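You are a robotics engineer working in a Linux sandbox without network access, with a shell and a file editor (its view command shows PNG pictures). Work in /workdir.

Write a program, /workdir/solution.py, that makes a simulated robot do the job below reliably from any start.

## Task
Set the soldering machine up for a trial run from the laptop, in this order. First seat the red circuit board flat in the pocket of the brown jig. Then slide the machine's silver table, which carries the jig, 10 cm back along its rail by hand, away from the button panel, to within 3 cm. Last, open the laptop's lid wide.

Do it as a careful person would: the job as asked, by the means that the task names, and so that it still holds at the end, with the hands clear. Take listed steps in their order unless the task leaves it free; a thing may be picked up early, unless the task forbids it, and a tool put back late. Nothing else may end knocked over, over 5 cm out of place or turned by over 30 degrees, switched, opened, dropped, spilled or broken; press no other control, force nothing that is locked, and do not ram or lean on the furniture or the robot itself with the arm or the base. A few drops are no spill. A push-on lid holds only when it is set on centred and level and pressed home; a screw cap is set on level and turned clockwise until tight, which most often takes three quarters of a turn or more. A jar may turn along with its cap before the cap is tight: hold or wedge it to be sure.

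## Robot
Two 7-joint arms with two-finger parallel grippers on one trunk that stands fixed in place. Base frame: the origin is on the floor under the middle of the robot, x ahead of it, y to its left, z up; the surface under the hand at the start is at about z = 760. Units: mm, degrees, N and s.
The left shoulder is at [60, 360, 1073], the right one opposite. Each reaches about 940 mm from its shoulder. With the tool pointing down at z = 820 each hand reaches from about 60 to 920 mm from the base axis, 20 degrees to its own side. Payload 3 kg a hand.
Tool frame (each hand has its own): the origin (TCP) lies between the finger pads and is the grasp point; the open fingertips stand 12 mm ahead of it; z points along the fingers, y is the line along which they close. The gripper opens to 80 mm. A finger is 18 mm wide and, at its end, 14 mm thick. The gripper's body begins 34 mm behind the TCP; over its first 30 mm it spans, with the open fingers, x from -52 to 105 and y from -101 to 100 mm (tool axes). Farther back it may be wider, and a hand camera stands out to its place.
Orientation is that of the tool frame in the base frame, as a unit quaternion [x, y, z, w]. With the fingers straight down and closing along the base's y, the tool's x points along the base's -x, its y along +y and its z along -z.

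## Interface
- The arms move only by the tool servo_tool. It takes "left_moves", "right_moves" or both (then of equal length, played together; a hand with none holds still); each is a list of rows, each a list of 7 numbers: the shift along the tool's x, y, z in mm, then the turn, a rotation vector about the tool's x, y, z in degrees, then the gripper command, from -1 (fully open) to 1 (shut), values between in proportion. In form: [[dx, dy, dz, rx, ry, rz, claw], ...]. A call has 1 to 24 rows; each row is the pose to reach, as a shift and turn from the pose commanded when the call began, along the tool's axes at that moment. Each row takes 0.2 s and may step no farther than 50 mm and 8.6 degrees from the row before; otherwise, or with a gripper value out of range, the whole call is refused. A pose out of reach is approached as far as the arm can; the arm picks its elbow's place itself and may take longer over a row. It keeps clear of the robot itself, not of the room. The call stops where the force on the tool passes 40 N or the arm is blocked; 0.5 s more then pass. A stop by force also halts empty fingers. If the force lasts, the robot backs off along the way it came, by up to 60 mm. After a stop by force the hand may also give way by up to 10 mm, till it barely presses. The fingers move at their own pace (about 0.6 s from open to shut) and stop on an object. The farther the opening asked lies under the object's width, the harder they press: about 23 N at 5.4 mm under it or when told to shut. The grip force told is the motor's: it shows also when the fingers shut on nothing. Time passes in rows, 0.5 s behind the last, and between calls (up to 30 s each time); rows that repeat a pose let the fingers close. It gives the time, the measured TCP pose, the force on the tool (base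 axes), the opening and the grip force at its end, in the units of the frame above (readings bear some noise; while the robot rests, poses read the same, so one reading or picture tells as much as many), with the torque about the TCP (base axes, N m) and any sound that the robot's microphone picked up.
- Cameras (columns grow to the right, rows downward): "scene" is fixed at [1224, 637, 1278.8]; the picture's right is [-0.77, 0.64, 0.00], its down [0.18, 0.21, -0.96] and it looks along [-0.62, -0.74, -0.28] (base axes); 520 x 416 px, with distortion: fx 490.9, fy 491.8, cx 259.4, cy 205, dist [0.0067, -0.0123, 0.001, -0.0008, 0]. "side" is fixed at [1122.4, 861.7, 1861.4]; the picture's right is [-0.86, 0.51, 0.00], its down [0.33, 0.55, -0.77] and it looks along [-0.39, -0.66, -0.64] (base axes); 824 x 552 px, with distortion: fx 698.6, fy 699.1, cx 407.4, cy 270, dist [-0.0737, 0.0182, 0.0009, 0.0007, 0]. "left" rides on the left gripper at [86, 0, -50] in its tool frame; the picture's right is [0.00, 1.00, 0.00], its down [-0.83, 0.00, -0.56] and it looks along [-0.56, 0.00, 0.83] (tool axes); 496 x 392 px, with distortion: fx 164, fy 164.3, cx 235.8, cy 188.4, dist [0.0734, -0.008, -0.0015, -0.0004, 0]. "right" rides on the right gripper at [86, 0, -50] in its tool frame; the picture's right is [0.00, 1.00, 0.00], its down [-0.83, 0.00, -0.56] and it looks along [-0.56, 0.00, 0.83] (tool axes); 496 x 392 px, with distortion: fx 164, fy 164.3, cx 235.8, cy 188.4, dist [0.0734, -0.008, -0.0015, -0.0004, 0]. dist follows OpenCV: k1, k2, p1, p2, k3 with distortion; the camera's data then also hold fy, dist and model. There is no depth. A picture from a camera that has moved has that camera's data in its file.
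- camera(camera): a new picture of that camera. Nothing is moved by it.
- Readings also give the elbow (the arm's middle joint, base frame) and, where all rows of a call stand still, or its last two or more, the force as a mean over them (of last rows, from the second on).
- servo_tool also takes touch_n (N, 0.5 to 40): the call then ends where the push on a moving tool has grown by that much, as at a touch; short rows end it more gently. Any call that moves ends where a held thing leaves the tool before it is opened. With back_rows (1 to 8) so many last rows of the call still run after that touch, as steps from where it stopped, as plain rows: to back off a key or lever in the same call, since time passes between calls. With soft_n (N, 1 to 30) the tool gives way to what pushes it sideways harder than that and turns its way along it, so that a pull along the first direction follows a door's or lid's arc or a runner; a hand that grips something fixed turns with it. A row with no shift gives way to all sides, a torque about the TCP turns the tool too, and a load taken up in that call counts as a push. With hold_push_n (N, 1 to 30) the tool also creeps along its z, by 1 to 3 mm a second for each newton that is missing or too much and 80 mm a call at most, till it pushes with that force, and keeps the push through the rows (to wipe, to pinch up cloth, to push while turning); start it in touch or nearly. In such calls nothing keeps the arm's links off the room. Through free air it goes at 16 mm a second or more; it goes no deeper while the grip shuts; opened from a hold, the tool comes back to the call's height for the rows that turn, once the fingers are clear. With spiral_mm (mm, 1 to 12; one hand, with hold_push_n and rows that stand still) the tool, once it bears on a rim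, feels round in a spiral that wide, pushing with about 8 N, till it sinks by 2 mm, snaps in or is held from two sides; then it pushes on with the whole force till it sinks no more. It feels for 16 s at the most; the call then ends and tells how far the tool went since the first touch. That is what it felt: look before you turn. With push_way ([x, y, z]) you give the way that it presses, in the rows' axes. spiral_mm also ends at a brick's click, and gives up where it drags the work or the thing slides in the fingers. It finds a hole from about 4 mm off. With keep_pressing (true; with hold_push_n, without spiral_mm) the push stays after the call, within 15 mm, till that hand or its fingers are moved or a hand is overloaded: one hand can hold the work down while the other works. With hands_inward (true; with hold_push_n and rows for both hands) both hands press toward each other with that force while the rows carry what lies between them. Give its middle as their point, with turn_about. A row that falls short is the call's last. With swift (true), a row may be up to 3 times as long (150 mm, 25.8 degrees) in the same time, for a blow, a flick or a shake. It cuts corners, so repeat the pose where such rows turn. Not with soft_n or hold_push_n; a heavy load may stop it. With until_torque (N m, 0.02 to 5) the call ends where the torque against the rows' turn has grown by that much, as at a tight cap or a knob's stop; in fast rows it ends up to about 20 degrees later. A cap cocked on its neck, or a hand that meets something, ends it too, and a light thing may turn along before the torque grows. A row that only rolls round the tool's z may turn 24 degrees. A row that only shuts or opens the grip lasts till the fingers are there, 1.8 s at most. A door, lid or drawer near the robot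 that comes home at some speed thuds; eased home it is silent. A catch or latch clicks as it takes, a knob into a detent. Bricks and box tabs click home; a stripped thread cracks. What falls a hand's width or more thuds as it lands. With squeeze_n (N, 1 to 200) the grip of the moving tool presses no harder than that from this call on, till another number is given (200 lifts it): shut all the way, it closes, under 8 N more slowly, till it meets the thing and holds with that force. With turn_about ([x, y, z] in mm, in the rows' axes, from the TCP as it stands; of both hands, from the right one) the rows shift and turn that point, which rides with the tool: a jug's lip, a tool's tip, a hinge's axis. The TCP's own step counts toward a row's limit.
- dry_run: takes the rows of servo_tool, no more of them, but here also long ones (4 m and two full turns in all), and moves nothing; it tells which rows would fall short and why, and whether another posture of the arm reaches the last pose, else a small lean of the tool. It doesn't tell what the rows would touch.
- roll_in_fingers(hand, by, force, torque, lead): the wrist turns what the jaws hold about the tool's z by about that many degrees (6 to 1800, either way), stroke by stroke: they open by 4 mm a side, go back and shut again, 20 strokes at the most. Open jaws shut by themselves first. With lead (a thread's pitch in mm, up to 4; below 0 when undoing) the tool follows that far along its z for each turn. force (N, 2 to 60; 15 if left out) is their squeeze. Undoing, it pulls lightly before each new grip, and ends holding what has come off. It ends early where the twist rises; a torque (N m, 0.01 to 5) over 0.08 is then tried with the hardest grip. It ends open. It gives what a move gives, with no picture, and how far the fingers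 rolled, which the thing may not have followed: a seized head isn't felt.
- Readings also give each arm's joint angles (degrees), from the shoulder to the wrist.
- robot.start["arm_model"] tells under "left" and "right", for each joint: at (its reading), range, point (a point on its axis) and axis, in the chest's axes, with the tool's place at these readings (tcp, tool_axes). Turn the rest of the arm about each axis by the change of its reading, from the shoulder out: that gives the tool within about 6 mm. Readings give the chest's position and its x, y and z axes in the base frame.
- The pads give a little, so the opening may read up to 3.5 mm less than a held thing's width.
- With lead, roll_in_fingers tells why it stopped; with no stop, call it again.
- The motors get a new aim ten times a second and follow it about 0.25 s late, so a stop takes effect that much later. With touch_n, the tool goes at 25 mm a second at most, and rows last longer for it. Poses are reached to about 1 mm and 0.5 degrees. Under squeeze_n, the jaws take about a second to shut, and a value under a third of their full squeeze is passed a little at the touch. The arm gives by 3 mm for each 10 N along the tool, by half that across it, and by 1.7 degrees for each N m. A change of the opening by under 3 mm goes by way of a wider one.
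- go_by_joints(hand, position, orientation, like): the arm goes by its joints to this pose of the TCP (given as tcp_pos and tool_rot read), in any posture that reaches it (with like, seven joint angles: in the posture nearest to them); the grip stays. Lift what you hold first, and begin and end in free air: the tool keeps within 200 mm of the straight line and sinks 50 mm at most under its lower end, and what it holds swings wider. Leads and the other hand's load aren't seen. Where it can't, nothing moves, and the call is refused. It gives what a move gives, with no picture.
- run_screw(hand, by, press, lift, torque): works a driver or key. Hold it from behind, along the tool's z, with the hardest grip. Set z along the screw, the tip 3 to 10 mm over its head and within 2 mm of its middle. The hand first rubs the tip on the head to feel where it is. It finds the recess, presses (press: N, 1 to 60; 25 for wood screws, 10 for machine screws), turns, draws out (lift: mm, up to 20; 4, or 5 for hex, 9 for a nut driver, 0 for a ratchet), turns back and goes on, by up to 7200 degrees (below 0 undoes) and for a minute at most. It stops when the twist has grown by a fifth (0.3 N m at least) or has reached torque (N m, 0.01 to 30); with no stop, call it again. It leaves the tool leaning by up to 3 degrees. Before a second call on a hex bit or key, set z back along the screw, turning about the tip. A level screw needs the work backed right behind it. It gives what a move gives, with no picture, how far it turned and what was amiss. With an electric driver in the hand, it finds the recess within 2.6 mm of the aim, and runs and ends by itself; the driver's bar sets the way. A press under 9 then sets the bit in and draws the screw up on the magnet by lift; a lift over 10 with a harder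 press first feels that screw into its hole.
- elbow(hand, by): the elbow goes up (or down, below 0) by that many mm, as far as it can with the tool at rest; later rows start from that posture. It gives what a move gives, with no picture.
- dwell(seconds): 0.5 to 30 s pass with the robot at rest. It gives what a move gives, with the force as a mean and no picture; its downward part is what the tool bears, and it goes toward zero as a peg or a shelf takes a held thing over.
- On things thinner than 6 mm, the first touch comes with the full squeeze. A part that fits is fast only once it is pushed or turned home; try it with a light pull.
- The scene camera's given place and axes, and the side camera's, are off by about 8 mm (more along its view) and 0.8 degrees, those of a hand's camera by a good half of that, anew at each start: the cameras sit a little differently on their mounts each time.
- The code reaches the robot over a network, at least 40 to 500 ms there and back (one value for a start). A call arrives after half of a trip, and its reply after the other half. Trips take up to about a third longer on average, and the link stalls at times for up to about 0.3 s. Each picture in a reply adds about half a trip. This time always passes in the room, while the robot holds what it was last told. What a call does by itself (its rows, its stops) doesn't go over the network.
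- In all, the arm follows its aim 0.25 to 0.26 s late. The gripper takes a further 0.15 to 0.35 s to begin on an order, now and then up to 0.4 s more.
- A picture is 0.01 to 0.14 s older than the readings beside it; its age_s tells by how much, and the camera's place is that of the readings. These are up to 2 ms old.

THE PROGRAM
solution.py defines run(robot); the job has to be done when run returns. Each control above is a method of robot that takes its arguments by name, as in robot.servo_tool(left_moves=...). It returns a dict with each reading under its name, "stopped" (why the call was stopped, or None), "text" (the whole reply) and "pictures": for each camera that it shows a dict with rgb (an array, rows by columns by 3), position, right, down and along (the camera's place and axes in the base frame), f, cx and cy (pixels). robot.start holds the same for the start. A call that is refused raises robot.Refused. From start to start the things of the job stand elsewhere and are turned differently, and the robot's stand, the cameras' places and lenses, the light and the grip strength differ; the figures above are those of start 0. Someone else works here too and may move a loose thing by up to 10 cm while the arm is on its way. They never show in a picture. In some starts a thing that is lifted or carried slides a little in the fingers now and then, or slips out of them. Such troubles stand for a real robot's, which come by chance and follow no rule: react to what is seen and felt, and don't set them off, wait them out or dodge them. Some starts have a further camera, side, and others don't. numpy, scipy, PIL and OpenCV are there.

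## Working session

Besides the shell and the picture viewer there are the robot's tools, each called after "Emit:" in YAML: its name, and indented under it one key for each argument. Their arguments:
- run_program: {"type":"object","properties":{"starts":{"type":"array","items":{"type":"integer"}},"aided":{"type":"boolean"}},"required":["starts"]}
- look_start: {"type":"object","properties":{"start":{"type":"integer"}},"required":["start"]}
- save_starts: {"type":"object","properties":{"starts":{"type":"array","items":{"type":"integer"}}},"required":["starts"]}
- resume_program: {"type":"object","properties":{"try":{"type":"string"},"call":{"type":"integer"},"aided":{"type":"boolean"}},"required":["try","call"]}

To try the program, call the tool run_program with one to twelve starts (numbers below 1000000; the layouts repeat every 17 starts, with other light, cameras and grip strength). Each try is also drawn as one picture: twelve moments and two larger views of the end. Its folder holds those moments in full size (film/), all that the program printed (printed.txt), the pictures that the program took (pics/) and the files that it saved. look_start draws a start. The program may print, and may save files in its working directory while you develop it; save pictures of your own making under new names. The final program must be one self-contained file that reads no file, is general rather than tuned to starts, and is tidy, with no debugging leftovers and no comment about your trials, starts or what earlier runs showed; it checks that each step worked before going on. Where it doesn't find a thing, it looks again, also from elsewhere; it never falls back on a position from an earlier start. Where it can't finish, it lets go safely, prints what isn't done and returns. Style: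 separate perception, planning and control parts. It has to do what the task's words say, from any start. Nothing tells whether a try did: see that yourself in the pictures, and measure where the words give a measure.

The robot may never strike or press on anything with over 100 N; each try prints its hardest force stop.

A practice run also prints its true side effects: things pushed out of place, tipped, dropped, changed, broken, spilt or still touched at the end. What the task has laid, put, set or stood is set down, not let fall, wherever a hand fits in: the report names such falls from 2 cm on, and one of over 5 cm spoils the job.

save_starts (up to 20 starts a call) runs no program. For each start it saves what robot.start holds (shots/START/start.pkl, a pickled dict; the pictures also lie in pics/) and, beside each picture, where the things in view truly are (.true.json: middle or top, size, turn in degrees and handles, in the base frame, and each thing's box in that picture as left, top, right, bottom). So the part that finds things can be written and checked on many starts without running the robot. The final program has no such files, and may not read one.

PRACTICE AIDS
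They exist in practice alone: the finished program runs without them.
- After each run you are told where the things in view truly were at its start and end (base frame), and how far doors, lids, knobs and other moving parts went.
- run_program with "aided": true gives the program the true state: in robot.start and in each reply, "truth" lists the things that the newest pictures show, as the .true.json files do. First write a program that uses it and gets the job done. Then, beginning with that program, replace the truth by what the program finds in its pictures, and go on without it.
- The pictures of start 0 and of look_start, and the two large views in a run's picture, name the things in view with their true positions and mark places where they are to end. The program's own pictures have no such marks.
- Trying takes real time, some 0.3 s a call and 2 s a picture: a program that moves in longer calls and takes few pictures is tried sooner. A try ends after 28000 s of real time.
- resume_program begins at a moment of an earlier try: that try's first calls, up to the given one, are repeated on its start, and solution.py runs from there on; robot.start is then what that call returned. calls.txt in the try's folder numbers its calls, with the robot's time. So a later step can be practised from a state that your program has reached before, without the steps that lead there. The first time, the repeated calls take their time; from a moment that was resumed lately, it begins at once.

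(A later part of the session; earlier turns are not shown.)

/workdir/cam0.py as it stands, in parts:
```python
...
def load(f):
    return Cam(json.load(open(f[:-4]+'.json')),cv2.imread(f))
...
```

Emit:
run_program:
  starts: [229,230,231,232,233,234,235,236,237,238,239,240]

```text
start 229: the program ran to its end; ended at 182 s after 100 calls; force stops 0; side effects: none; picture: runs/038_start229/film.png
truly, at the start (base frame, mm): circuit board middle [263.0, 71.0, 766.0], turned 147.0 degrees; jig pocket top [780.0, 220.0, 960.0], turned -90.0 degrees; sliding table middle [854.0, 200.0, 929.0], slid to -0.0 (shut 0.0, open 380.0); laptop lid middle [802.0, -315.0, 791.0], turned to -0.0 degrees (shut 0.0, open 135.0); board jig middle [780.0, 220.0, 956.0], turned -90.0 degrees; rubber stamp middle [515.0, -350.0, 794.0], turned -85.0 degrees; job card middle [530.0, -210.0, 761.0], turned -93.0 degrees; green cycle button middle [695.0, 162.0, 844.0], slid to -0.0 (shut 0.0, open 3.0); blue in button middle [695.0, 187.0, 844.0], slid to -0.0 (shut 0.0, open 3.0); red emergency stop middle [681.0, -52.0, 822.0], slid to 0.0 (shut 0.0, open 6.0)
truly, at the end (base frame, mm): circuit board middle [880.0, 220.0, 966.0], turned -90.0 degrees; jig pocket top [880.0, 220.0, 960.0], turned -90.0 degrees; sliding table middle [953.0, 200.0, 929.0], slid to 99.8 (shut 0.0, open 380.0); laptop lid middle [963.0, -374.0, 873.0], turned to 127.4 degrees (shut 0.0, open 135.0); tester lid middle [360.0, -510.0, 843.0], turned to -0.0 degrees (shut 0.0, open 105.0); pen middle [550.0, 320.0, 765.0], turned -8.0 degrees; circuit board middle [484.0, 468.0, 769.0], turned -90.0 degrees; circuit board middle [479.0, 192.0, 769.0], turned -91.0 degrees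; green cycle button middle [695.0, 162.0, 844.0], slid to -0.0 (shut 0.0, open 3.0); ink pad middle [535.0, -455.0, 766.0], turned -88.0 degrees; rubber stamp middle [515.0, -350.0, 794.0], turned -85.0 degrees; white out button middle [695.0, 187.0, 812.0], slid to -0.0 (shut 0.0, open 3.0); board tester middle [365.0, -550.0, 803.0], turned -90.0 degrees; yellow reset button middle [695.0, 161.0, 812.0], slid to -0.0 (shut 0.0, open 3.0); test button middle [343.0, -606.0, 813.0], slid to -0.0 (shut 0.0, open 3.0); black board tray middle [484.0, 560.0, 766.0], turned -90.0 degrees
truly, parts that move: sliding table slides from 0 (shut) to 380 (open) mm: -0 at the start, -0 to 99.8 on the way, 99.8 at the end; laptop lid turns from 0 (shut) to 135 (open) degrees: -0 at the start, -0 to 127.4 on the way, 127.4 at the end; green cycle button slides from 0 (shut) to 3 (open) mm: -0 at the start, -0 to -0 on the way, -0 at the end; blue in button slides from 0 (shut) to 3 (open) mm: -0 at the start, -0 to -0 on the way, -0 at the end; red emergency stop slides from 0 (shut) to 6 (open) mm: 0 at the start, 0 to 0 on the way, 0 at the end; tester lid turns from 0 (shut) to 105 (open) degrees: -0 at the start, -0 to -0 on the way, -0 at the end; test button slides from 0 (shut) to 3 (open) mm: -0 at the start, -0 to -0 on the way, -0 at the end; white out button slides from 0 (shut) to 3 (open) mm: -0 at the start, -0 to -0 on the way, -0 at the end
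Done: the board is seated, the table is slid back and the laptop is open.

start 230: the program ran to its end; ended at 165 s after 111 calls; force stops 0; side effects: none; picture: runs/038_start230/film.png
truly, at the start (base frame, mm): circuit board middle [299.0, 75.0, 766.0], turned -73.0 degrees; jig pocket top [780.0, 320.0, 960.0], turned -90.0 degrees; sliding table middle [854.0, 300.0, 929.0], slid to -0.0 (shut 0.0, open 380.0); laptop lid middle [802.0, -215.0, 791.0], turned to -0.0 degrees (shut 0.0, open 135.0); board jig middle [780.0, 320.0, 956.0], turned -90.0 degrees; rubber stamp middle [515.0, -250.0, 794.0], turned -85.0 degrees; tester lid middle [360.0, -410.0, 843.0], turned to -0.0 degrees (shut 0.0, open 105.0); blue in button middle [695.0, 287.0, 844.0], slid to -0.0 (shut 0.0, open 3.0); job card middle [530.0, -110.0, 761.0], turned -93.0 degrees; green cycle button middle [695.0, 262.0, 844.0], slid to -0.0 (shut 0.0, open 3.0); ink pad middle [535.0, -355.0, 766.0], turned -88.0 degrees
truly, at the end (base frame, mm): circuit board middle [881.0, 320.0, 966.0], turned -90.0 degrees; jig pocket top [880.0, 320.0, 960.0], turned -90.0 degrees; sliding table middle [953.0, 300.0, 929.0], slid to 100.0 (shut 0.0, open 380.0); laptop lid middle [964.0, -274.0, 872.0], turned to 128.1 degrees (shut 0.0, open 135.0); circuit board middle [429.0, 292.0, 769.0], turned -91.0 degrees; tester lid middle [360.0, -410.0, 843.0], turned to -0.0 degrees (shut 0.0, open 105.0); pen middle [550.0, 420.0, 765.0], turned -8.0 degrees; blue board tray middle [429.0, 200.0, 766.0], turned -90.0 degrees; test button middle [343.0, -506.0, 813.0], slid to -0.0 (shut 0.0, open 3.0); charger lead middle [583.0, -557.0, 767.0]; board tester middle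 [365.0, -450.0, 803.0], turned -90.0 degrees; board tester plug middle [723.0, -655.0, 830.0], turned -90.0 degrees; ink pad middle [535.0, -355.0, 766.0], turned -88.0 degrees; board tester cord middle [591.0, -596.0, 767.0]; board jig middle [880.0, 320.0, 956.0], turned -90.0 degrees
truly, parts that move: sliding table slides from 0 (shut) to 380 (open) mm: -0 at the start, -0 to 100 on the way, 100 at the end; laptop lid turns from 0 (shut) to 135 (open) degrees: -0 at the start, -0 to 128.1 on the way, 128.1 at the end; tester lid turns from 0 (shut) to 105 (open) degrees: -0 at the start, -0 to -0 on the way, -0 at the end; blue in button slides from 0 (shut) to 3 (open) mm: -0 at the start, -0 to -0 on the way, -0 at the end; green cycle button slides from 0 (shut) to 3 (open) mm: -0 at the start, -0 to -0 on the way, -0 at the end; test button slides from 0 (shut) to 3 (open) mm: -0 at the start, -0 to -0 on the way, -0 at the end; yellow reset button slides from 0 (shut) to 3 (open) mm: -0 at the start, -0 to -0 on the way, -0 at the end; white out button slides from 0 (shut) to 3 (open) mm: -0 at the start, -0 to -0 on the way, -0 at the end
Done: the board is seated, the table is slid back and the laptop is open.

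start 231: the program ran to its end; ended at 145 s after 89 calls; force stops 0; side effects: none; picture: runs/038_start231/film.png
truly, at the start (base frame, mm): circuit board middle [388.0, 97.0, 766.0], turned -169.0 degrees; jig pocket top [780.0, 220.0, 960.0], turned -90.0 degrees; sliding table middle [854.0, 200.0, 929.0], slid to -0.0 (shut 0.0, open 380.0); laptop lid middle [802.0, -315.0, 791.0], turned to -0.0 degrees (shut 0.0, open 135.0); board jig middle [780.0, 220.0, 956.0], turned -90.0 degrees; blue in button middle [695.0, 187.0, 844.0], slid to -0.0 (shut 0.0, open 3.0); green cycle button middle [695.0, 162.0, 844.0], slid to -0.0 (shut 0.0, open 3.0); soldering station switch middle [689.0, 563.0, 964.0], turned to -12.0 degrees (shut -12.0, open 12.0); white out button middle [695.0, 187.0, 812.0], slid to -0.0 (shut 0.0, open 3.0); yellow reset button middle [695.0, 161.0, 812.0], slid to -0.0 (shut 0.0, open 3.0); pen middle [550.0, 320.0, 765.0], turned -8.0 degrees; red emergency stop middle [681.0, -52.0, 822.0], slid to 0.0 (shut 0.0, open 6.0); circuit board middle [535.0, 127.0, 769.0], turned -91.0 degrees
truly, at the end (base frame, mm): circuit board middle [881.0, 220.0, 966.0], turned -90.0 degrees; jig pocket top [881.0, 220.0, 960.0], turned -90.0 degrees; sliding table middle [954.0, 200.0, 929.0], slid to 100.7 (shut 0.0, open 380.0); laptop lid middle [963.0, -374.0, 873.0], turned to 127.4 degrees (shut 0.0, open 135.0); tester lid middle [360.0, -510.0, 843.0], turned to -0.0 degrees (shut 0.0, open 105.0); pen middle [550.0, 320.0, 765.0], turned -8.0 degrees; circuit board middle [540.0, 403.0, 769.0], turned -90.0 degrees; blue in button middle [695.0, 187.0, 844.0], slid to -0.0 (shut 0.0, open 3.0); green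 cycle button middle [695.0, 162.0, 844.0], slid to -0.0 (shut 0.0, open 3.0); ink pad middle [535.0, -455.0, 766.0], turned -88.0 degrees; rubber stamp middle [515.0, -350.0, 794.0], turned -85.0 degrees; circuit board middle [540.0, 495.0, 769.0], turned -92.0 degrees; white out button middle [695.0, 187.0, 812.0], slid to -0.0 (shut 0.0, open 3.0); black board tray middle [540.0, 495.0, 766.0], turned -90.0 degrees; board tester middle [365.0, -550.0, 803.0], turned -90.0 degrees; test button middle [343.0, -606.0, 813.0], slid to -0.0 (shut 0.0, open 3.0)
truly, parts that move: sliding table slides from 0 (shut) to 380 (open) mm: -0 at the start, -0 to 100.7 on the way, 100.7 at the end; laptop lid turns from 0 (shut) to 135 (open) degrees: -0 at the start, -0 to 127.4 on the way, 127.4 at the end; blue in button slides from 0 (shut) to 3 (open) mm: -0 at the start, -0 to -0 on the way, -0 at the end; green cycle button slides from 0 (shut) to 3 (open) mm: -0 at the start, -0 to -0 on the way, -0 at the end; soldering station switch turns from -12 (shut) to 12 (open) degrees: -12 at the start, -12 to -12 on the way, -12 at the end; white out button slides from 0 (shut) to 3 (open) mm: -0 at the start, -0 to -0 on the way, -0 at the end; yellow reset button slides from 0 (shut) to 3 (open) mm: -0 at the start, -0 to -0 on the way, -0 at the end; red emergency stop slides from 0 (shut) to 6 (open) mm: 0 at the start, 0 to 0 on the way, 0 at the end
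Done: the board is seated, the table is slid back and the laptop is open.

start 232: the program ran to its end; ended at 308 s after 205 calls; force stops 0; side effects: board was dropped, not set down; picture: runs/038_start232/film.png
truly, at the start (base frame, mm): circuit board middle [302.0, 134.0, 766.0], turned 130.0 degrees; jig pocket top [780.0, 220.0, 960.0], turned -90.0 degrees; sliding table middle [854.0, 200.0, 929.0], slid to -0.0 (shut 0.0, open 380.0); laptop lid middle [802.0, -315.0, 791.0], turned to -0.0 degrees (shut 0.0, open 135.0); board jig middle [780.0, 220.0, 956.0], turned -90.0 degrees; green cycle button middle [695.0, 162.0, 844.0], slid to -0.0 (shut 0.0, open 3.0); white out button middle [695.0, 187.0, 812.0], slid to -0.0 (shut 0.0, open 3.0); rubber stamp middle [515.0, -350.0, 794.0], turned -85.0 degrees
truly, at the end (base frame, mm): circuit board middle [880.0, 220.0, 966.0], turned 90.0 degrees; jig pocket top [880.0, 220.0, 960.0], turned -90.0 degrees; sliding table middle [953.0, 200.0, 929.0], slid to 100.0 (shut 0.0, open 380.0); laptop lid middle [963.0, -374.0, 873.0], turned to 127.7 degrees (shut 0.0, open 135.0); soldering station switch middle [689.0, 563.0, 964.0], turned to -12.0 degrees (shut -12.0, open 12.0); tester lid middle [360.0, -510.0, 843.0], turned to -0.0 degrees (shut 0.0, open 105.0); pen middle [550.0, 320.0, 765.0], turned -8.0 degrees; circuit board middle [479.0, 203.0, 769.0], turned -92.0 degrees; circuit board middle [476.0, 468.0, 769.0], turned -90.0 degrees; ink pad middle [535.0, -455.0, 766.0], turned -88.0 degrees; green cycle button middle [695.0, 162.0, 844.0], slid to -0.0 (shut 0.0, open 3.0); rubber stamp middle [515.0, -350.0, 794.0], turned -85.0 degrees; board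 tester middle [365.0, -550.0, 803.0], turned -90.0 degrees; white out button middle [695.0, 187.0, 812.0], slid to -0.0 (shut 0.0, open 3.0); test button middle [343.0, -606.0, 813.0], slid to -0.0 (shut 0.0, open 3.0); plus key middle [690.0, 663.0, 962.0], slid to -0.0 (shut 0.0, open 2.0)
truly, parts that move: sliding table slides from 0 (shut) to 380 (open) mm: -0 at the start, -0 to 100 on the way, 100 at the end; laptop lid turns from 0 (shut) to 135 (open) degrees: -0 at the start, -0 to 127.7 on the way, 127.7 at the end; green cycle button slides from 0 (shut) to 3 (open) mm: -0 at the start, -0 to -0 on the way, -0 at the end; white out button slides from 0 (shut) to 3 (open) mm: -0 at the start, -0 to -0 on the way, -0 at the end; tester lid turns from 0 (shut) to 105 (open) degrees: -0 at the start, -0 to -0 on the way, -0 at the end; test button slides from 0 (shut) to 3 (open) mm: -0 at the start, -0 to -0 on the way, -0 at the end; soldering station switch turns from -12 (shut) to 12 (open) degrees: -12 at the start, -12 to -12 on the way, -12 at the end; blue in button slides from 0 (shut) to 3 (open) mm: -0 at the start, -0 to -0 on the way, -0 at the end
Done: the board is seated, the table is slid back and the laptop is open.

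start 233: the program ran to its end; ended at 175 s after 95 calls; force stops 0; side effects: none; picture: runs/038_start233/film.png
truly, at the start (base frame, mm): circuit board middle [240.0, 169.0, 766.0], turned -94.0 degrees; jig pocket top [780.0, 320.0, 960.0], turned -90.0 degrees; sliding table middle [854.0, 300.0, 929.0], slid to -0.0 (shut 0.0, open 380.0); laptop lid middle [802.0, -215.0, 791.0], turned to -0.0 degrees (shut 0.0, open 135.0); board jig middle [780.0, 320.0, 956.0], turned -90.0 degrees; rubber stamp middle [515.0, -250.0, 794.0], turned -85.0 degrees
truly, at the end (base frame, mm): circuit board middle [881.0, 320.0, 966.0], turned -90.0 degrees; jig pocket top [880.0, 320.0, 960.0], turned -90.0 degrees; sliding table middle [954.0, 300.0, 929.0], slid to 100.1 (shut 0.0, open 380.0); laptop lid middle [963.0, -274.0, 872.0], turned to 128.1 degrees (shut 0.0, open 135.0); tester lid middle [360.0, -410.0, 843.0], turned to -0.0 degrees (shut 0.0, open 105.0); circuit board middle [386.0, 292.0, 769.0], turned -91.0 degrees; pen middle [550.0, 420.0, 765.0], turned -8.0 degrees; test button middle [343.0, -506.0, 813.0], slid to -0.0 (shut 0.0, open 3.0); blue board tray middle [386.0, 200.0, 766.0], turned -90.0 degrees; charger lead middle [583.0, -557.0, 767.0]; board tester plug middle [723.0, -655.0, 830.0], turned -90.0 degrees; board tester middle [365.0, -450.0, 803.0], turned -90.0 degrees; board tester cord middle [591.0, -596.0, 767.0]; ink pad middle [535.0, -355.0, 766.0], turned -88.0 degrees; board jig middle [880.0, 320.0, 956.0], turned -90.0 degrees
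truly, parts that move: sliding table slides from 0 (shut) to 380 (open) mm: -0 at the start, -0 to 100.1 on the way, 100.1 at the end; laptop lid turns from 0 (shut) to 135 (open) degrees: -0 at the start, -0 to 128.1 on the way, 128.1 at the end; tester lid turns from 0 (shut) to 105 (open) degrees: -0 at the start, -0 to -0 on the way, -0 at the end; test button slides from 0 (shut) to 3 (open) mm: -0 at the start, -0 to -0 on the way, -0 at the end; green cycle button slides from 0 (shut) to 3 (open) mm: -0 at the start, -0 to -0 on the way, -0 at the end; blue in button slides from 0 (shut) to 3 (open) mm: -0 at the start, -0 to -0 on the way, -0 at the end; yellow reset button slides from 0 (shut) to 3 (open) mm: -0 at the start, -0 to -0 on the way, -0 at the end; white out button slides from 0 (shut) to 3 (open) mm: -0 at the start, -0 to -0 on the way, -0 at the end
Done: the board is seated, the table is slid back and the laptop is open.

start 234: the program ran to its end; ended at 220 s after 113 calls; force stops 0; side effects: none; picture: runs/038_start234/film.png
truly, at the start (base frame, mm): circuit board middle [445.0, -62.0, 766.0], turned 10.0 degrees; jig pocket top [780.0, 320.0, 960.0], turned -90.0 degrees; sliding table middle [854.0, 300.0, 929.0], slid to -0.0 (shut 0.0, open 380.0); laptop lid middle [802.0, -215.0, 791.0], turned to -0.0 degrees (shut 0.0, open 135.0); board jig middle [780.0, 320.0, 956.0], turned -90.0 degrees; blue in button middle [695.0, 287.0, 844.0], slid to -0.0 (shut 0.0, open 3.0); green cycle button middle [695.0, 262.0, 844.0], slid to -0.0 (shut 0.0, open 3.0); rubber stamp middle [515.0, -250.0, 794.0], turned -85.0 degrees; white out button middle [695.0, 287.0, 812.0], slid to -0.0 (shut 0.0,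 open 3.0); yellow reset button middle [695.0, 261.0, 812.0], slid to -0.0 (shut 0.0, open 3.0); tester lid middle [360.0, -410.0, 843.0], turned to -0.0 degrees (shut 0.0, open 105.0); circuit board middle [535.0, 236.0, 769.0], turned -91.0 degrees; job card middle [530.0, -110.0, 761.0], turned -93.0 degrees
truly, at the end (base frame, mm): circuit board middle [880.0, 320.0, 966.0], turned 90.0 degrees; jig pocket top [880.0, 320.0, 960.0], turned -90.0 degrees; sliding table middle [953.0, 300.0, 929.0], slid to 99.9 (shut 0.0, open 380.0); laptop lid middle [964.0, -274.0, 872.0], turned to 128.2 degrees (shut 0.0, open 135.0); tester lid middle [360.0, -410.0, 843.0], turned to -0.0 degrees (shut 0.0, open 105.0); circuit board middle [535.0, 236.0, 769.0], turned -91.0 degrees; pen middle [550.0, 420.0, 765.0], turned -8.0 degrees; test button middle [343.0, -506.0, 813.0], slid to -0.0 (shut 0.0, open 3.0); charger lead middle [583.0, -557.0, 767.0]; circuit board middle [540.0, 512.0, 769.0], turned -90.0 degrees; board tester plug middle [723.0, -655.0, 830.0], turned -90.0 degrees; board tester middle [365.0, -450.0, 803.0], turned -90.0 degrees; board tester cord middle [591.0, -596.0, 767.0]; ink pad middle [535.0, -355.0, 766.0], turned -88.0 degrees; blue board tray middle [535.0, 144.0, 766.0], turned -90.0 degrees; board jig middle [880.0, 320.0, 956.0], turned -90.0 degrees
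truly, parts that move: sliding table slides from 0 (shut) to 380 (open) mm: -0 at the start, -0 to 99.9 on the way, 99.9 at the end; laptop lid turns from 0 (shut) to 135 (open) degrees: -0 at the start, -0 to 128.2 on the way, 128.2 at the end; blue in button slides from 0 (shut) to 3 (open) mm: -0 at the start, -0 to -0 on the way, -0 at the end; green cycle button slides from 0 (shut) to 3 (open) mm: -0 at the start, -0 to -0 on the way, -0 at the end; white out button slides from 0 (shut) to 3 (open) mm: -0 at the start, -0 to -0 on the way, -0 at the end; yellow reset button slides from 0 (shut) to 3 (open) mm: -0 at the start, -0 to -0 on the way, -0 at the end; tester lid turns from 0 (shut) to 105 (open) degrees: -0 at the start, -0 to -0 on the way, -0 at the end; test button slides from 0 (shut) to 3 (open) mm: -0 at the start, -0 to -0 on the way, -0 at the end
Done: the board is seated, the table is slid back and the laptop is open.

start 235: the program ran to its end; ended at 166 s after 98 calls; force stops 0; side effects: none; picture: runs/038_start235/film.png
truly, at the start (base frame, mm): circuit board middle [333.0, -163.0, 766.0], turned -78.0 degrees; jig pocket top [780.0, 170.0, 960.0], turned -90.0 degrees; sliding table middle [853.0, 150.0, 929.0], slid to -0.0 (shut 0.0, open 380.0); laptop lid middle [802.0, -365.0, 791.0], turned to -0.0 degrees (shut 0.0, open 135.0); board jig middle [780.0, 170.0, 956.0], turned -90.0 degrees; blue in button middle [694.0, 137.0, 844.0], slid to -0.0 (shut 0.0, open 3.0); green cycle button middle [694.0, 112.0, 844.0], slid to -0.0 (shut 0.0, open 3.0); circuit board middle [535.0, 99.0, 769.0], turned -91.0 degrees
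truly, at the end (base frame, mm): circuit board middle [880.0, 170.0, 966.0], turned -90.0 degrees; jig pocket top [880.0, 170.0, 960.0], turned -90.0 degrees; sliding table middle [953.0, 150.0, 929.0], slid to 99.7 (shut 0.0, open 380.0); laptop lid middle [965.0, -424.0, 871.0], turned to 128.9 degrees (shut 0.0, open 135.0); circuit board middle [540.0, 375.0, 769.0], turned -90.0 degrees; tester lid middle [361.0, -560.0, 843.0], turned to -0.0 degrees (shut 0.0, open 105.0); pen middle [550.0, 270.0, 765.0], turned -8.0 degrees; rubber stamp middle [515.0, -400.0, 794.0], turned -85.0 degrees; circuit board middle [540.0, 467.0, 769.0], turned -92.0 degrees; black board tray middle [540.0, 467.0, 766.0], turned -90.0 degrees; ink pad middle [535.0, -505.0, 766.0], turned -88.0 degrees; blue in button middle [694.0, 137.0, 844.0], slid to -0.0 (shut 0.0, open 3.0); green cycle button middle [694.0, 112.0, 844.0], slid to -0.0 (shut 0.0, open 3.0); board tester middle [365.0, -600.0, 803.0], turned -90.0 degrees; white out button middle [694.0, 137.0, 812.0], slid to -0.0 (shut 0.0, open 3.0); circuit board middle [540.0, 559.0, 769.0], turned -88.0 degrees
truly, parts that move: sliding table slides from 0 (shut) to 380 (open) mm: -0 at the start, -0 to 99.7 on the way, 99.7 at the end; laptop lid turns from 0 (shut) to 135 (open) degrees: -0 at the start, -0 to 128.9 on the way, 128.9 at the end; blue in button slides from 0 (shut) to 3 (open) mm: -0 at the start, -0 to -0 on the way, -0 at the end; green cycle button slides from 0 (shut) to 3 (open) mm: -0 at the start, -0 to -0 on the way, -0 at the end; tester lid turns from 0 (shut) to 105 (open) degrees: -0 at the start, -0 to -0 on the way, -0 at the end; soldering station switch turns from -12 (shut) to 12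 (open) degrees: -12 at the start, -12 to -12 on the way, -12 at the end; splash guard turns from 0 (shut) to 105 (open) degrees: -0 at the start, -0 to -0 on the way, -0 at the end; table power switch turns from -12 (shut) to 12 (open) degrees: 12 at the start, 12 to 12 on the way, 12 at the end
Done: the board is seated, the table is slid back and the laptop is open.

start 236: the program ran to its end; ended at 174 s after 92 calls; force stops 0; side effects: none; picture: runs/038_start236/film.png
truly, at the start (base frame, mm): circuit board middle [240.0, 25.0, 766.0], turned 89.0 degrees; jig pocket top [780.0, 270.0, 960.0], turned -90.0 degrees; sliding table middle [854.0, 250.0, 929.0], slid to -0.0 (shut 0.0, open 380.0); laptop lid middle [802.0, -265.0, 791.0], turned to -0.0 degrees (shut 0.0, open 135.0); board jig middle [780.0, 270.0, 956.0], turned -90.0 degrees; rubber stamp middle [515.0, -300.0, 794.0], turned -85.0 degrees; red emergency stop middle [681.0, -2.0, 822.0], slid to 0.0 (shut 0.0, open 6.0); green cycle button middle [695.0, 212.0, 844.0], slid to -0.0 (shut 0.0, open 3.0); blue in button middle [695.0, 237.0, 844.0], slid to -0.0 (shut 0.0, open 3.0); job card middle [530.0, -160.0, 761.0], turned -93.0 degrees; laptop middle [804.0, -265.0, 772.0], turned -110.0 degrees; table power switch middle [695.0, 27.0, 816.0], turned to 12.0 degrees (shut -12.0, open 12.0); usb lead middle [730.0, -76.0, 768.0]; circuit board middle [435.0, 242.0, 769.0], turned -91.0 degrees
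truly, at the end (base frame, mm): circuit board middle [879.0, 269.0, 966.0], turned 90.0 degrees; jig pocket top [879.0, 270.0, 960.0], turned -90.0 degrees; sliding table middle [953.0, 250.0, 929.0], slid to 99.1 (shut 0.0, open 380.0); laptop lid middle [963.0, -324.0, 872.0], turned to 128.0 degrees (shut 0.0, open 135.0); tester lid middle [360.0, -460.0, 843.0], turned to -0.0 degrees (shut 0.0, open 105.0); circuit board middle [435.0, 242.0, 769.0], turned -91.0 degrees; pen middle [550.0, 370.0, 765.0], turned -8.0 degrees; ink pad middle [535.0, -405.0, 766.0], turned -88.0 degrees; circuit board middle [440.0, 518.0, 769.0], turned -90.0 degrees; blue board tray middle [435.0, 150.0, 766.0], turned -90.0 degrees; test button middle [343.0, -556.0, 813.0], slid to -0.0 (shut 0.0, open 3.0); board tester middle [365.0, -500.0, 803.0], turned -90.0 degrees; charger lead middle [583.0, -607.0, 767.0]; rubber stamp middle [515.0, -300.0, 794.0], turned -85.0 degrees; board jig middle [879.0, 270.0, 956.0], turned -90.0 degrees; board tester cord middle [591.0, -646.0, 767.0]
truly, parts that move: sliding table slides from 0 (shut) to 380 (open) mm: -0 at the start, -0 to 99.1 on the way, 99.1 at the end; laptop lid turns from 0 (shut) to 135 (open) degrees: -0 at the start, -0 to 128 on the way, 128 at the end; red emergency stop slides from 0 (shut) to 6 (open) mm: 0 at the start, 0 to 0 on the way, 0 at the end; green cycle button slides from 0 (shut) to 3 (open) mm: -0 at the start, -0 to -0 on the way, -0 at the end; blue in button slides from 0 (shut) to 3 (open) mm: -0 at the start, -0 to -0 on the way, -0 at the end; table power switch turns from -12 (shut) to 12 (open) degrees: 12 at the start, 12 to 12 on the way, 12 at the end; tester lid turns from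 0 (shut) to 105 (open) degrees: -0 at the start, -0 to -0 on the way, -0 at the end; test button slides from 0 (shut) to 3 (open) mm: -0 at the start, -0 to -0 on the way, -0 at the end
Done: the board is seated, the table is slid back and the laptop is open.

start 237: the program ran to its end; ended at 188 s after 118 calls; force stops 0; side effects: none; picture: runs/038_start237/film.png
truly, at the start (base frame, mm): circuit board middle [293.0, -72.0, 766.0], turned -137.0 degrees; jig pocket top [780.0, 220.0, 960.0], turned -90.0 degrees; sliding table middle [854.0, 200.0, 929.0], slid to -0.0 (shut 0.0, open 380.0); laptop lid middle [802.0, -315.0, 791.0], turned to -0.0 degrees (shut 0.0, open 135.0); board jig middle [780.0, 220.0, 956.0], turned -90.0 degrees; rubber stamp middle [515.0, -350.0, 794.0], turned -85.0 degrees; blue in button middle [695.0, 187.0, 844.0], slid to -0.0 (shut 0.0, open 3.0); green cycle button middle [695.0, 162.0, 844.0], slid to -0.0 (shut 0.0, open 3.0); job card middle [530.0, -210.0, 761.0], turned -93.0 degrees
truly, at the end (base frame, mm): circuit board middle [880.0, 220.0, 966.0], turned -90.0 degrees; jig pocket top [879.0, 220.0, 960.0], turned -90.0 degrees; sliding table middle [953.0, 200.0, 929.0], slid to 99.2 (shut 0.0, open 380.0); laptop lid middle [964.0, -374.0, 872.0], turned to 128.5 degrees (shut 0.0, open 135.0); tester lid middle [360.0, -510.0, 843.0], turned to -0.0 degrees (shut 0.0, open 105.0); pen middle [550.0, 320.0, 765.0], turned -8.0 degrees; circuit board middle [540.0, 419.0, 769.0], turned -90.0 degrees; green cycle button middle [695.0, 162.0, 844.0], slid to -0.0 (shut 0.0, open 3.0); ink pad middle [535.0, -455.0, 766.0], turned -88.0 degrees; rubber stamp middle [515.0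, -350.0, 794.0], turned -85.0 degrees; circuit board middle [540.0, 511.0, 769.0], turned -92.0 degrees; white out button middle [695.0, 187.0, 812.0], slid to -0.0 (shut 0.0, open 3.0); circuit board middle [535.0, 143.0, 769.0], turned -91.0 degrees; board tester middle [365.0, -550.0, 803.0], turned -90.0 degrees; black board tray middle [540.0, 511.0, 766.0], turned -90.0 degrees; test button middle [343.0, -606.0, 813.0], slid to -0.0 (shut 0.0, open 3.0)
truly, parts that move: sliding table slides from 0 (shut) to 380 (open) mm: -0 at the start, -0 to 99.2 on the way, 99.2 at the end; laptop lid turns from 0 (shut) to 135 (open) degrees: -0 at the start, -0 to 128.5 on the way, 128.5 at the end; blue in button slides from 0 (shut) to 3 (open) mm: -0 at the start, -0 to -0 on the way, -0 at the end; green cycle button slides from 0 (shut) to 3 (open) mm: -0 at the start, -0 to -0 on the way, -0 at the end; tester lid turns from 0 (shut) to 105 (open) degrees: -0 at the start, -0 to -0 on the way, -0 at the end; test button slides from 0 (shut) to 3 (open) mm: -0 at the start, -0 to -0 on the way, -0 at the end; white out button slides from 0 (shut) to 3 (open) mm: -0 at the start, -0 to -0 on the way, -0 at the end; soldering station switch turns from -12 (shut) to 12 (open) degrees: -12 at the start, -12 to -12 on the way, -12 at the end
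Done: the board is seated, the table is slid back and the laptop is open.

start 238: the program ran to its end; ended at 150 s after 89 calls; force stops 0; side effects: none; picture: runs/038_start238/film.png
truly, at the start (base frame, mm): circuit board middle [265.0, 26.0, 766.0], turned 71.0 degrees; jig pocket top [780.0, 270.0, 960.0], turned -90.0 degrees; sliding table middle [854.0, 250.0, 929.0], slid to -0.0 (shut 0.0, open 380.0); laptop lid middle [802.0, -265.0, 791.0], turned to -0.0 degrees (shut 0.0, open 135.0); board jig middle [780.0, 270.0, 956.0], turned -90.0 degrees; rubber stamp middle [515.0, -300.0, 794.0], turned -85.0 degrees; job card middle [530.0, -160.0, 761.0], turned -93.0 degrees; blue in button middle [695.0, 237.0, 844.0], slid to -0.0 (shut 0.0, open 3.0)
truly, at the end (base frame, mm): circuit board middle [880.0, 270.0, 966.0], turned 90.0 degrees; jig pocket top [881.0, 270.0, 960.0], turned -90.0 degrees; sliding table middle [954.0, 250.0, 929.0], slid to 100.5 (shut 0.0, open 380.0); laptop lid middle [963.0, -324.0, 873.0], turned to 127.7 degrees (shut 0.0, open 135.0); tester lid middle [360.0, -460.0, 843.0], turned to -0.0 degrees (shut 0.0, open 105.0); pen middle [550.0, 370.0, 765.0], turned -8.0 degrees; circuit board middle [535.0, 214.0, 769.0], turned -91.0 degrees; circuit board middle [540.0, 490.0, 769.0], turned -90.0 degrees; yellow reset button middle [695.0, 211.0, 812.0], slid to -0.0 (shut 0.0, open 3.0); ink pad middle [535.0, -405.0, 766.0], turned -88.0 degrees; test button middle [343.0, -556.0, 813.0], slid to -0.0 (shut 0.0, open 3.0); board tester middle [365.0, -500.0, 803.0], turned -90.0 degrees; charger lead middle [583.0, -607.0, 767.0]; rubber stamp middle [515.0, -300.0, 794.0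], turned -85.0 degrees; blue board tray middle [535.0, 122.0, 766.0], turned -90.0 degrees; board tester cord middle [591.0, -646.0, 767.0]
truly, parts that move: sliding table slides from 0 (shut) to 380 (open) mm: -0 at the start, -0 to 100.5 on the way, 100.5 at the end; laptop lid turns from 0 (shut) to 135 (open) degrees: -0 at the start, -0 to 127.7 on the way, 127.7 at the end; blue in button slides from 0 (shut) to 3 (open) mm: -0 at the start, -0 to -0 on the way, -0 at the end; tester lid turns from 0 (shut) to 105 (open) degrees: -0 at the start, -0 to -0 on the way, -0 at the end; test button slides from 0 (shut) to 3 (open) mm: -0 at the start, -0 to -0 on the way, -0 at the end; yellow reset button slides from 0 (shut) to 3 (open) mm: -0 at the start, -0 to -0 on the way, -0 at the end; green cycle button slides from 0 (shut) to 3 (open) mm: -0 at the start, -0 to -0 on the way, -0 at the end; table power switch turns from -12 (shut) to 12 (open) degrees: 12 at the start, 12 to 12 on the way, 12 at the end
Done: the board is seated, the table is slid back and the laptop is open.

start 239: the program ran to its end; ended at 398 s after 212 calls; force stops 0; side effects: none; picture: runs/038_start239/film.png
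truly, at the start (base frame, mm): circuit board middle [371.0, 11.0, 766.0], turned -168.0 degrees; jig pocket top [780.0, 170.0, 960.0], turned -90.0 degrees; sliding table middle [853.0, 150.0, 929.0], slid to -0.0 (shut 0.0, open 380.0); laptop lid middle [802.0, -365.0, 791.0], turned to -0.0 degrees (shut 0.0, open 135.0); board jig middle [780.0, 170.0, 956.0], turned -90.0 degrees; red emergency stop middle [681.0, -102.0, 822.0], slid to 0.0 (shut 0.0, open 6.0); blue in button middle [694.0, 137.0, 844.0], slid to -0.0 (shut 0.0, open 3.0); green cycle button middle [694.0, 112.0, 844.0], slid to -0.0 (shut 0.0, open 3.0); rubber stamp middle [515.0, -400.0, 794.0], turned -85.0 degrees; table power switch middle [695.0, -73.0, 816.0], turned to 12.0 degrees (shut -12.0, open 12.0); job card middle [530.0, -260.0, 761.0], turned -93.0 degrees; white out button middle [694.0, 137.0, 812.0], slid to -0.0 (shut 0.0, open 3.0); yellow reset button middle [694.0, 111.0, 812.0], slid to -0.0 (shut 0.0, open 3.0); usb lead middle [730.0, -176.0, 768.0]; circuit board middle [484.0, 142.0, 769.0], turned -91.0 degrees
truly, at the end (base frame, mm): circuit board middle [881.0, 169.0, 966.0], turned -90.0 degrees; jig pocket top [880.0, 170.0, 960.0], turned -90.0 degrees; sliding table middle [953.0, 150.0, 929.0], slid to 99.6 (shut 0.0, open 380.0); laptop lid middle [963.0, -424.0, 872.0], turned to 127.8 degrees (shut 0.0, open 135.0); circuit board middle [489.0, 418.0, 769.0], turned -90.0 degrees; tester lid middle [361.0, -560.0, 843.0], turned to -0.0 degrees (shut 0.0, open 105.0); pen middle [550.0, 270.0, 765.0], turned -8.0 degrees; rubber stamp middle [515.0, -400.0, 794.0], turned -85.0 degrees; ink pad middle [535.0, -505.0, 766.0], turned -88.0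 degrees; blue in button middle [694.0, 137.0, 844.0], slid to -0.0 (shut 0.0, open 3.0); circuit board middle [489.0, 510.0, 769.0], turned -92.0 degrees; circuit board middle [482.0, 142.0, 769.0], turned -90.0 degrees; black board tray middle [489.0, 510.0, 766.0], turned -90.0 degrees; green cycle button middle [694.0, 112.0, 844.0], slid to -0.0 (shut 0.0, open 3.0); white out button middle [694.0, 137.0, 812.0], slid to -0.0 (shut 0.0, open 3.0); board tester middle [365.0, -600.0, 803.0], turned -90.0 degrees
truly, parts that move: sliding table slides from 0 (shut) to 380 (open) mm: -0 at the start, -0 to 99.6 on the way, 99.6 at the end; laptop lid turns from 0 (shut) to 135 (open) degrees: -0 at the start, -0 to 127.8 on the way, 127.8 at the end; red emergency stop slides from 0 (shut) to 6 (open) mm: 0 at the start, 0 to 0 on the way, 0 at the end; blue in button slides from 0 (shut) to 3 (open) mm: -0 at the start, -0 to -0 on the way, -0 at the end; green cycle button slides from 0 (shut) to 3 (open) mm: -0 at the start, -0 to -0 on the way, -0 at the end; table power switch turns from -12 (shut) to 12 (open) degrees: 12 at the start, 12 to 12 on the way, 12 at the end; white out button slides from 0 (shut) to 3 (open) mm: -0 at the start, -0 to -0 on the way, -0 at the end; yellow reset button slides from 0 (shut) to 3 (open) mm: -0 at the start, -0 to -0 on the way, -0 at the end
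Done: the board is seated, the table is slid back and the laptop is open.

start 240: the program ran to its end; ended at 168 s after 100 calls; force stops 0; side effects: none; picture: runs/038_start240/film.png
truly, at the start (base frame, mm): circuit board middle [294.0, 24.0, 766.0], turned 165.0 degrees; jig pocket top [780.0, 170.0, 960.0], turned -90.0 degrees; sliding table middle [853.0, 150.0, 929.0], slid to -0.0 (shut 0.0, open 380.0); laptop lid middle [802.0, -365.0, 791.0], turned to -0.0 degrees (shut 0.0, open 135.0); board jig middle [780.0, 170.0, 956.0], turned -90.0 degrees
truly, at the end (base frame, mm): circuit board middle [879.0, 170.0, 966.0], turned -90.0 degrees; jig pocket top [879.0, 170.0, 960.0], turned -90.0 degrees; sliding table middle [953.0, 150.0, 929.0], slid to 99.4 (shut 0.0, open 380.0); laptop lid middle [803.0, -365.0, 801.0], turned to 5.4 degrees (shut 0.0, open 135.0); laptop middle [804.0, -365.0, 772.0], turned -110.0 degrees; red emergency stop middle [681.0, -102.0, 822.0], slid to 0.0 (shut 0.0, open 6.0); usb lead middle [730.0, -176.0, 768.0]; rubber stamp middle [515.0, -400.0, 794.0], turned -85.0 degrees; usb plug middle [850.0, -197.0, 772.0], turned 160.0 degrees; job card middle [530.0, -260.0, 761.0], turned -93.0 degrees; table power switch middle [695.0, -73.0, 816.0], turned to 12.0 degrees (shut -12.0, open 12.0); barrel plug middle [809.0, -551.0, 773.0], turned -20.0 degrees; ink pad middle [535.0, -505.0, 766.0], turned -88.0 degrees; circuit board middle [540.0, 369.0, 769.0], turned -90.0 degrees; pen middle [550.0, 270.0, 765.0], turned -8.0 degrees
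truly, parts that move: sliding table slides from 0 (shut) to 380 (open) mm: -0 at the start, -0 to 99.4 on the way, 99.4 at the end; laptop lid turns from 0 (shut) to 135 (open) degrees: -0 at the start, -0 to 5.5 on the way, 5.4 at the end; tester lid turns from 0 (shut) to 105 (open) degrees: -0 at the start, -0 to -0 on the way, -0 at the end; soldering station switch turns from -12 (shut) to 12 (open) degrees: -12 at the start, -12 to -12 on the way, -12 at the end; blue in button slides from 0 (shut) to 3 (open) mm: -0 at the start, -0 to -0 on the way, -0 at the end; green cycle button slides from 0 (shut) to 3 (open) mm: -0 at the start, -0 to -0 on the way, -0 at the end; white out button slides from 0 (shut) to 3 (open) mm: -0 at the start, -0 to -0 on the way, -0 at the end; yellow reset button slides from 0 (shut) to 3 (open) mm: -0 at the start, -0 to -0 on the way, -0 at the end
Not done: open the laptop, draw the hands clear (the laptop was not found).
```

```bash
cd /workdir && cat > dur.py <<'E'
import sys
t=0;o=[]
for l in open(f'runs/{sys.argv[1]}/calls.txt'):
    n,s,_,k=l.split()[:4]; o.append(f"{n}{k[0].upper()}:{float(s)-t:.1f}"); t=float(s)
print(' '.join(o[int(sys.argv[2]):]))
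E
python3 dur.py 038_start240 60; python3 - <<'E'
import glob,cv2,numpy as np,json
fs=sorted(glob.glob('runs/038_start240/pics/*right.png'))[1:]
ims=[]
for f in fs:
    print(f[-13:],json.load(open(f[:-3]+'json'))['position'])
    im=cv2.imread(f); cv2.putText(im,f.split('/')[-1][:3],(4,20),0,0.7,(0,255,255),2); ims.append(im)
while len(ims)%3: ims.append(ims[0]*0)
cv2.imwrite('v/a.png',np.vstack([np.hstack(ims[i:i+3]) for i in range(0,len(ims),3)]))
E
```

```text
61C:0.3 62S:1.3 63S:1.0 64S:4.3 65S:2.1 66C:0.3 67S:2.0 68C:0.2 69S:4.0 70S:2.3 71S:2.0 72S:1.8 73S:2.2 74S:1.2 75S:3.0 76S:2.0 77S:4.3 78S:1.3 79S:1.8 80S:3.0 81S:1.2 82S:2.0 83S:2.9 84C:0.3 85S:2.2 86C:0.3 87S:2.2 88C:0.2 89S:2.5 90C:0.2 91S:2.4 92C:0.2 93S:2.5 94C:0.3 95S:2.2 96S:3.1 97S:1.0 98S:3.1
084_right.png [533.2, -280.3, 1171.0]
086_right.png [628.8, -301.8, 1057.7]
106_right.png [533.6, -280.5, 1171.7]
108_right.png [534.9, -421.3, 1169.0]
111_right.png [637.1, -305.2, 1060.3]
113_right.png [472.9, -152.7, 1170.8]
115_right.png [393.0, -330.3, 1172.0]
118_right.png [620.9, -299.7, 1063.1]
```

View /workdir/v/a.png

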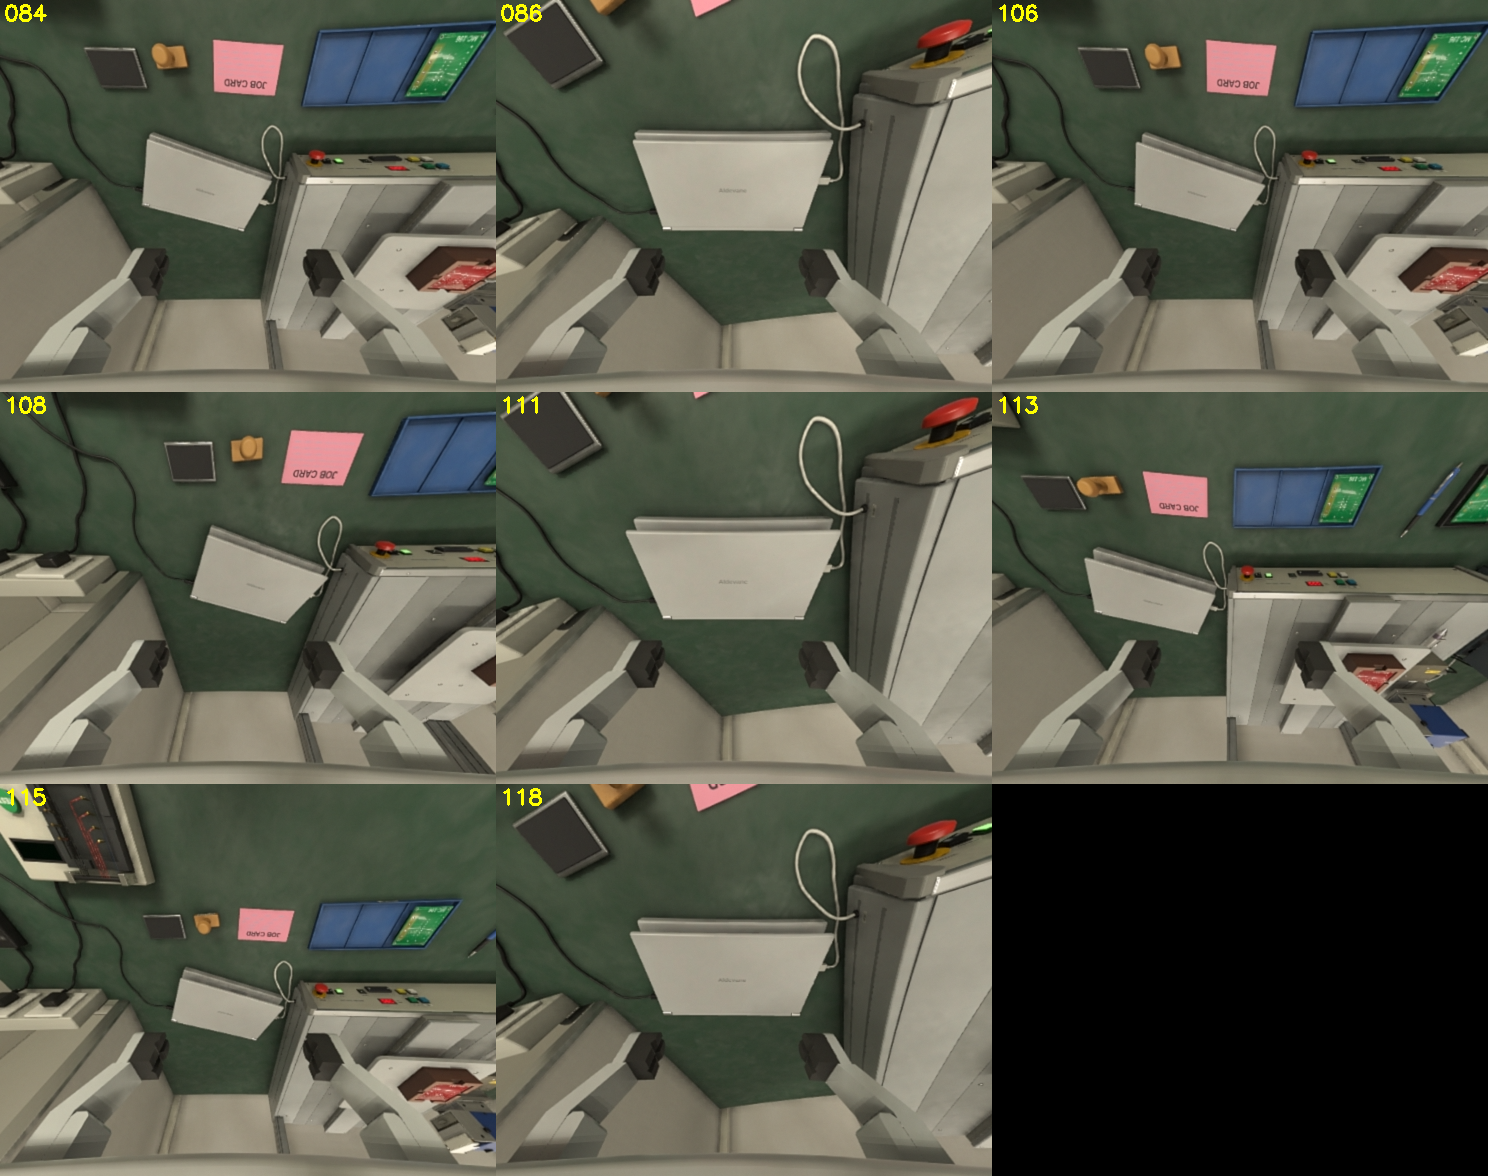

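```bash
cd /workdir && python3 - <<'E'
import pickle,glob,numpy as np
np.set_printoptions(suppress=True,precision=1,linewidth=200)
n=0
for d in sorted(glob.glob('runs/0[12345]*_start*/log.pkl')):
    try: log=pickle.load(open(d,'rb'))
    except Exception as e: continue
    ks=[k for k,(nm,kw,o) in enumerate(log) if 'right_moves' in kw and kw.get('hold_push_n') and len(kw['right_moves'])==18]
    for k in ks:
        a,b=log[k-1][2],log[k][2]
        lid=[[t.get(x) for x in t if x in('turned_to','q','joint','value')] for t in log[k+1][2].get('truth',[]) if t['name']=='laptop lid']
        dp=np.array(b['right_tcp_pos'])-a['right_tcp_pos']
        print(d[5:-8],k,'dxy %.1f dz %.1f'%(np.hypot(*dp[:2]),dp[2]),'z0',a['right_tcp_pos'][2],np.array(a['right_contact_force']),np.array(b['right_contact_force']),'stop' if log[k+3][2]['stopped'] else '',lid)
        n+=1
print(n)
E
```

```text
010_start11 74 dxy 2.3 dz 32.3 z0 810.8 [-8.7  2.7  0.7] [-4.3  0.6 -3.2]  [[]]
010_start13 84 dxy 2.3 dz 31.5 z0 810.6 [-8.6  3.9  2.1] [-6.2  3.4 -1.9]  [[]]
010_start14 107 dxy 2.0 dz 31.1 z0 810.3 [-8.   2.1  2.8] [-7.2  2.2 -2. ]  [[]]
010_start15 88 dxy 2.4 dz 30.7 z0 811.0 [-9.4  1.5  2.4] [-7.8  2.8 -2.5]  [[]]
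010_start16 72 dxy 2.5 dz 31.6 z0 811.5 [-8.7  0.5  0.2] [-8.4  2.9 -1.9]  [[]]
010_start2 97 dxy 2.4 dz 31.7 z0 810.6 [-8.5  0.8  2.6] [-8.2  2.2 -2.7]  [[]]
010_start20 74 dxy 2.3 dz 32.3 z0 810.7 [-9.8  2.1  0.4] [-8.   2.2 -1.7]  [[]]
010_start21 82 dxy 2.2 dz 32.1 z0 810.6 [-10.    1.4   2.1] [-6.6  3.4 -2.3]  [[]]
010_start23 75 dxy 2.1 dz 32.6 z0 810.6 [-8.5 -0.4  1.5] [-8.1  2.5 -1.2]  [[]]
010_start8 74 dxy 2.8 dz 32.4 z0 810.6 [-8.   2.5  0.6] [-6.4  3.4 -1.6]  [[]]
010_start9 82 dxy 2.3 dz 32.4 z0 810.4 [-8.   1.4  0.4] [-6.1  1.7 -3. ]  [[]]
012_start100 184 dxy 2.1 dz 31.0 z0 810.6 [-8.   2.   2.6] [-7.9  2.3 -1.9]  [[]]
012_start101 136 dxy 2.3 dz 32.1 z0 811.3 [-10.9   2.6   0.2] [-6.6  1.7 -2.2]  [[]]
018_start112 89 dxy 2.2 dz 32.3 z0 810.8 [-9.3  2.6  1.2] [-6.2  1.1 -2.9]  [[]]
019_start120 79 dxy 2.0 dz 32.0 z0 810.1 [-10.8   3.7   0.6] [-5.7  3.9 -2. ]  [[]]
019_start121 79 dxy 2.1 dz 32.5 z0 810.0 [-7.3  1.9  0.3] [-6.8  1.4 -2.2]  [[]]
019_start122 143 dxy 2.4 dz 32.2 z0 811.1 [-9.4  1.5  2.4] [-7.9  2.3 -2.8]  [[]]
019_start123 76 dxy 5.3 dz 34.5 z0 811.9 [-9.5  2.9  2.1] [ 0.4 -0.2  0.4] stop [[]]
019_start123 94 dxy 2.4 dz 32.5 z0 811.6 [-10.5   3.3   1.1] [-5.7  3.6 -3.2]  [[]]
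019_start124 97 dxy 2.1 dz 31.3 z0 808.8 [-8.5  2.8  2.3] [-6.9  2.6 -2.3]  [[]]
019_start125 77 dxy 2.3 dz 32.9 z0 810.0 [-11.    0.8   1.6] [-5.3  2.7 -1.7]  [[]]
019_start126 85 dxy 2.1 dz 32.4 z0 810.4 [-8.3  1.4  0. ] [-6.   2.2 -2.5]  [[]]
019_start127 74 dxy 2.2 dz 31.7 z0 810.5 [-8.1  3.   2.4] [-6.1  3.  -3. ]  [[]]
019_start128 69 dxy 2.3 dz 32.3 z0 811.5 [-10.5   2.2   2.7] [-6.6  2.7 -1.6]  [[]]
024_start121 81 dxy 2.5 dz 32.3 z0 810.2 [-7.2  3.7  0.2] [-6.8  2.  -2.6]  [[]]
024_start138 83 dxy 2.2 dz 32.1 z0 810.4 [-8.3  2.9  2. ] [-6.6  0.9 -2. ]  [[]]
024_start144 96 dxy 2.4 dz 32.2 z0 810.1 [-9.5  0.6  0.9] [-7.1  1.  -2. ]  [[]]
024_start149 77 dxy 2.3 dz 32.7 z0 810.0 [-7.6  3.7 -0.5] [-5.7  2.2 -2.6]  [[]]
024_start212 94 dxy 2.4 dz 32.2 z0 811.6 [-8.2  1.7  0.2] [-6.1  1.8 -2.6]  [[]]
024_start215 78 dxy 2.5 dz 32.5 z0 810.7 [-8.2  2.8  2.4] [-5.6  1.2 -1.2]  [[]]
032_start222 82 dxy 2.4 dz 32.2 z0 811.1 [-7.6  1.8  0.5] [-7.2  1.5 -2.2]  [[]]
31
```

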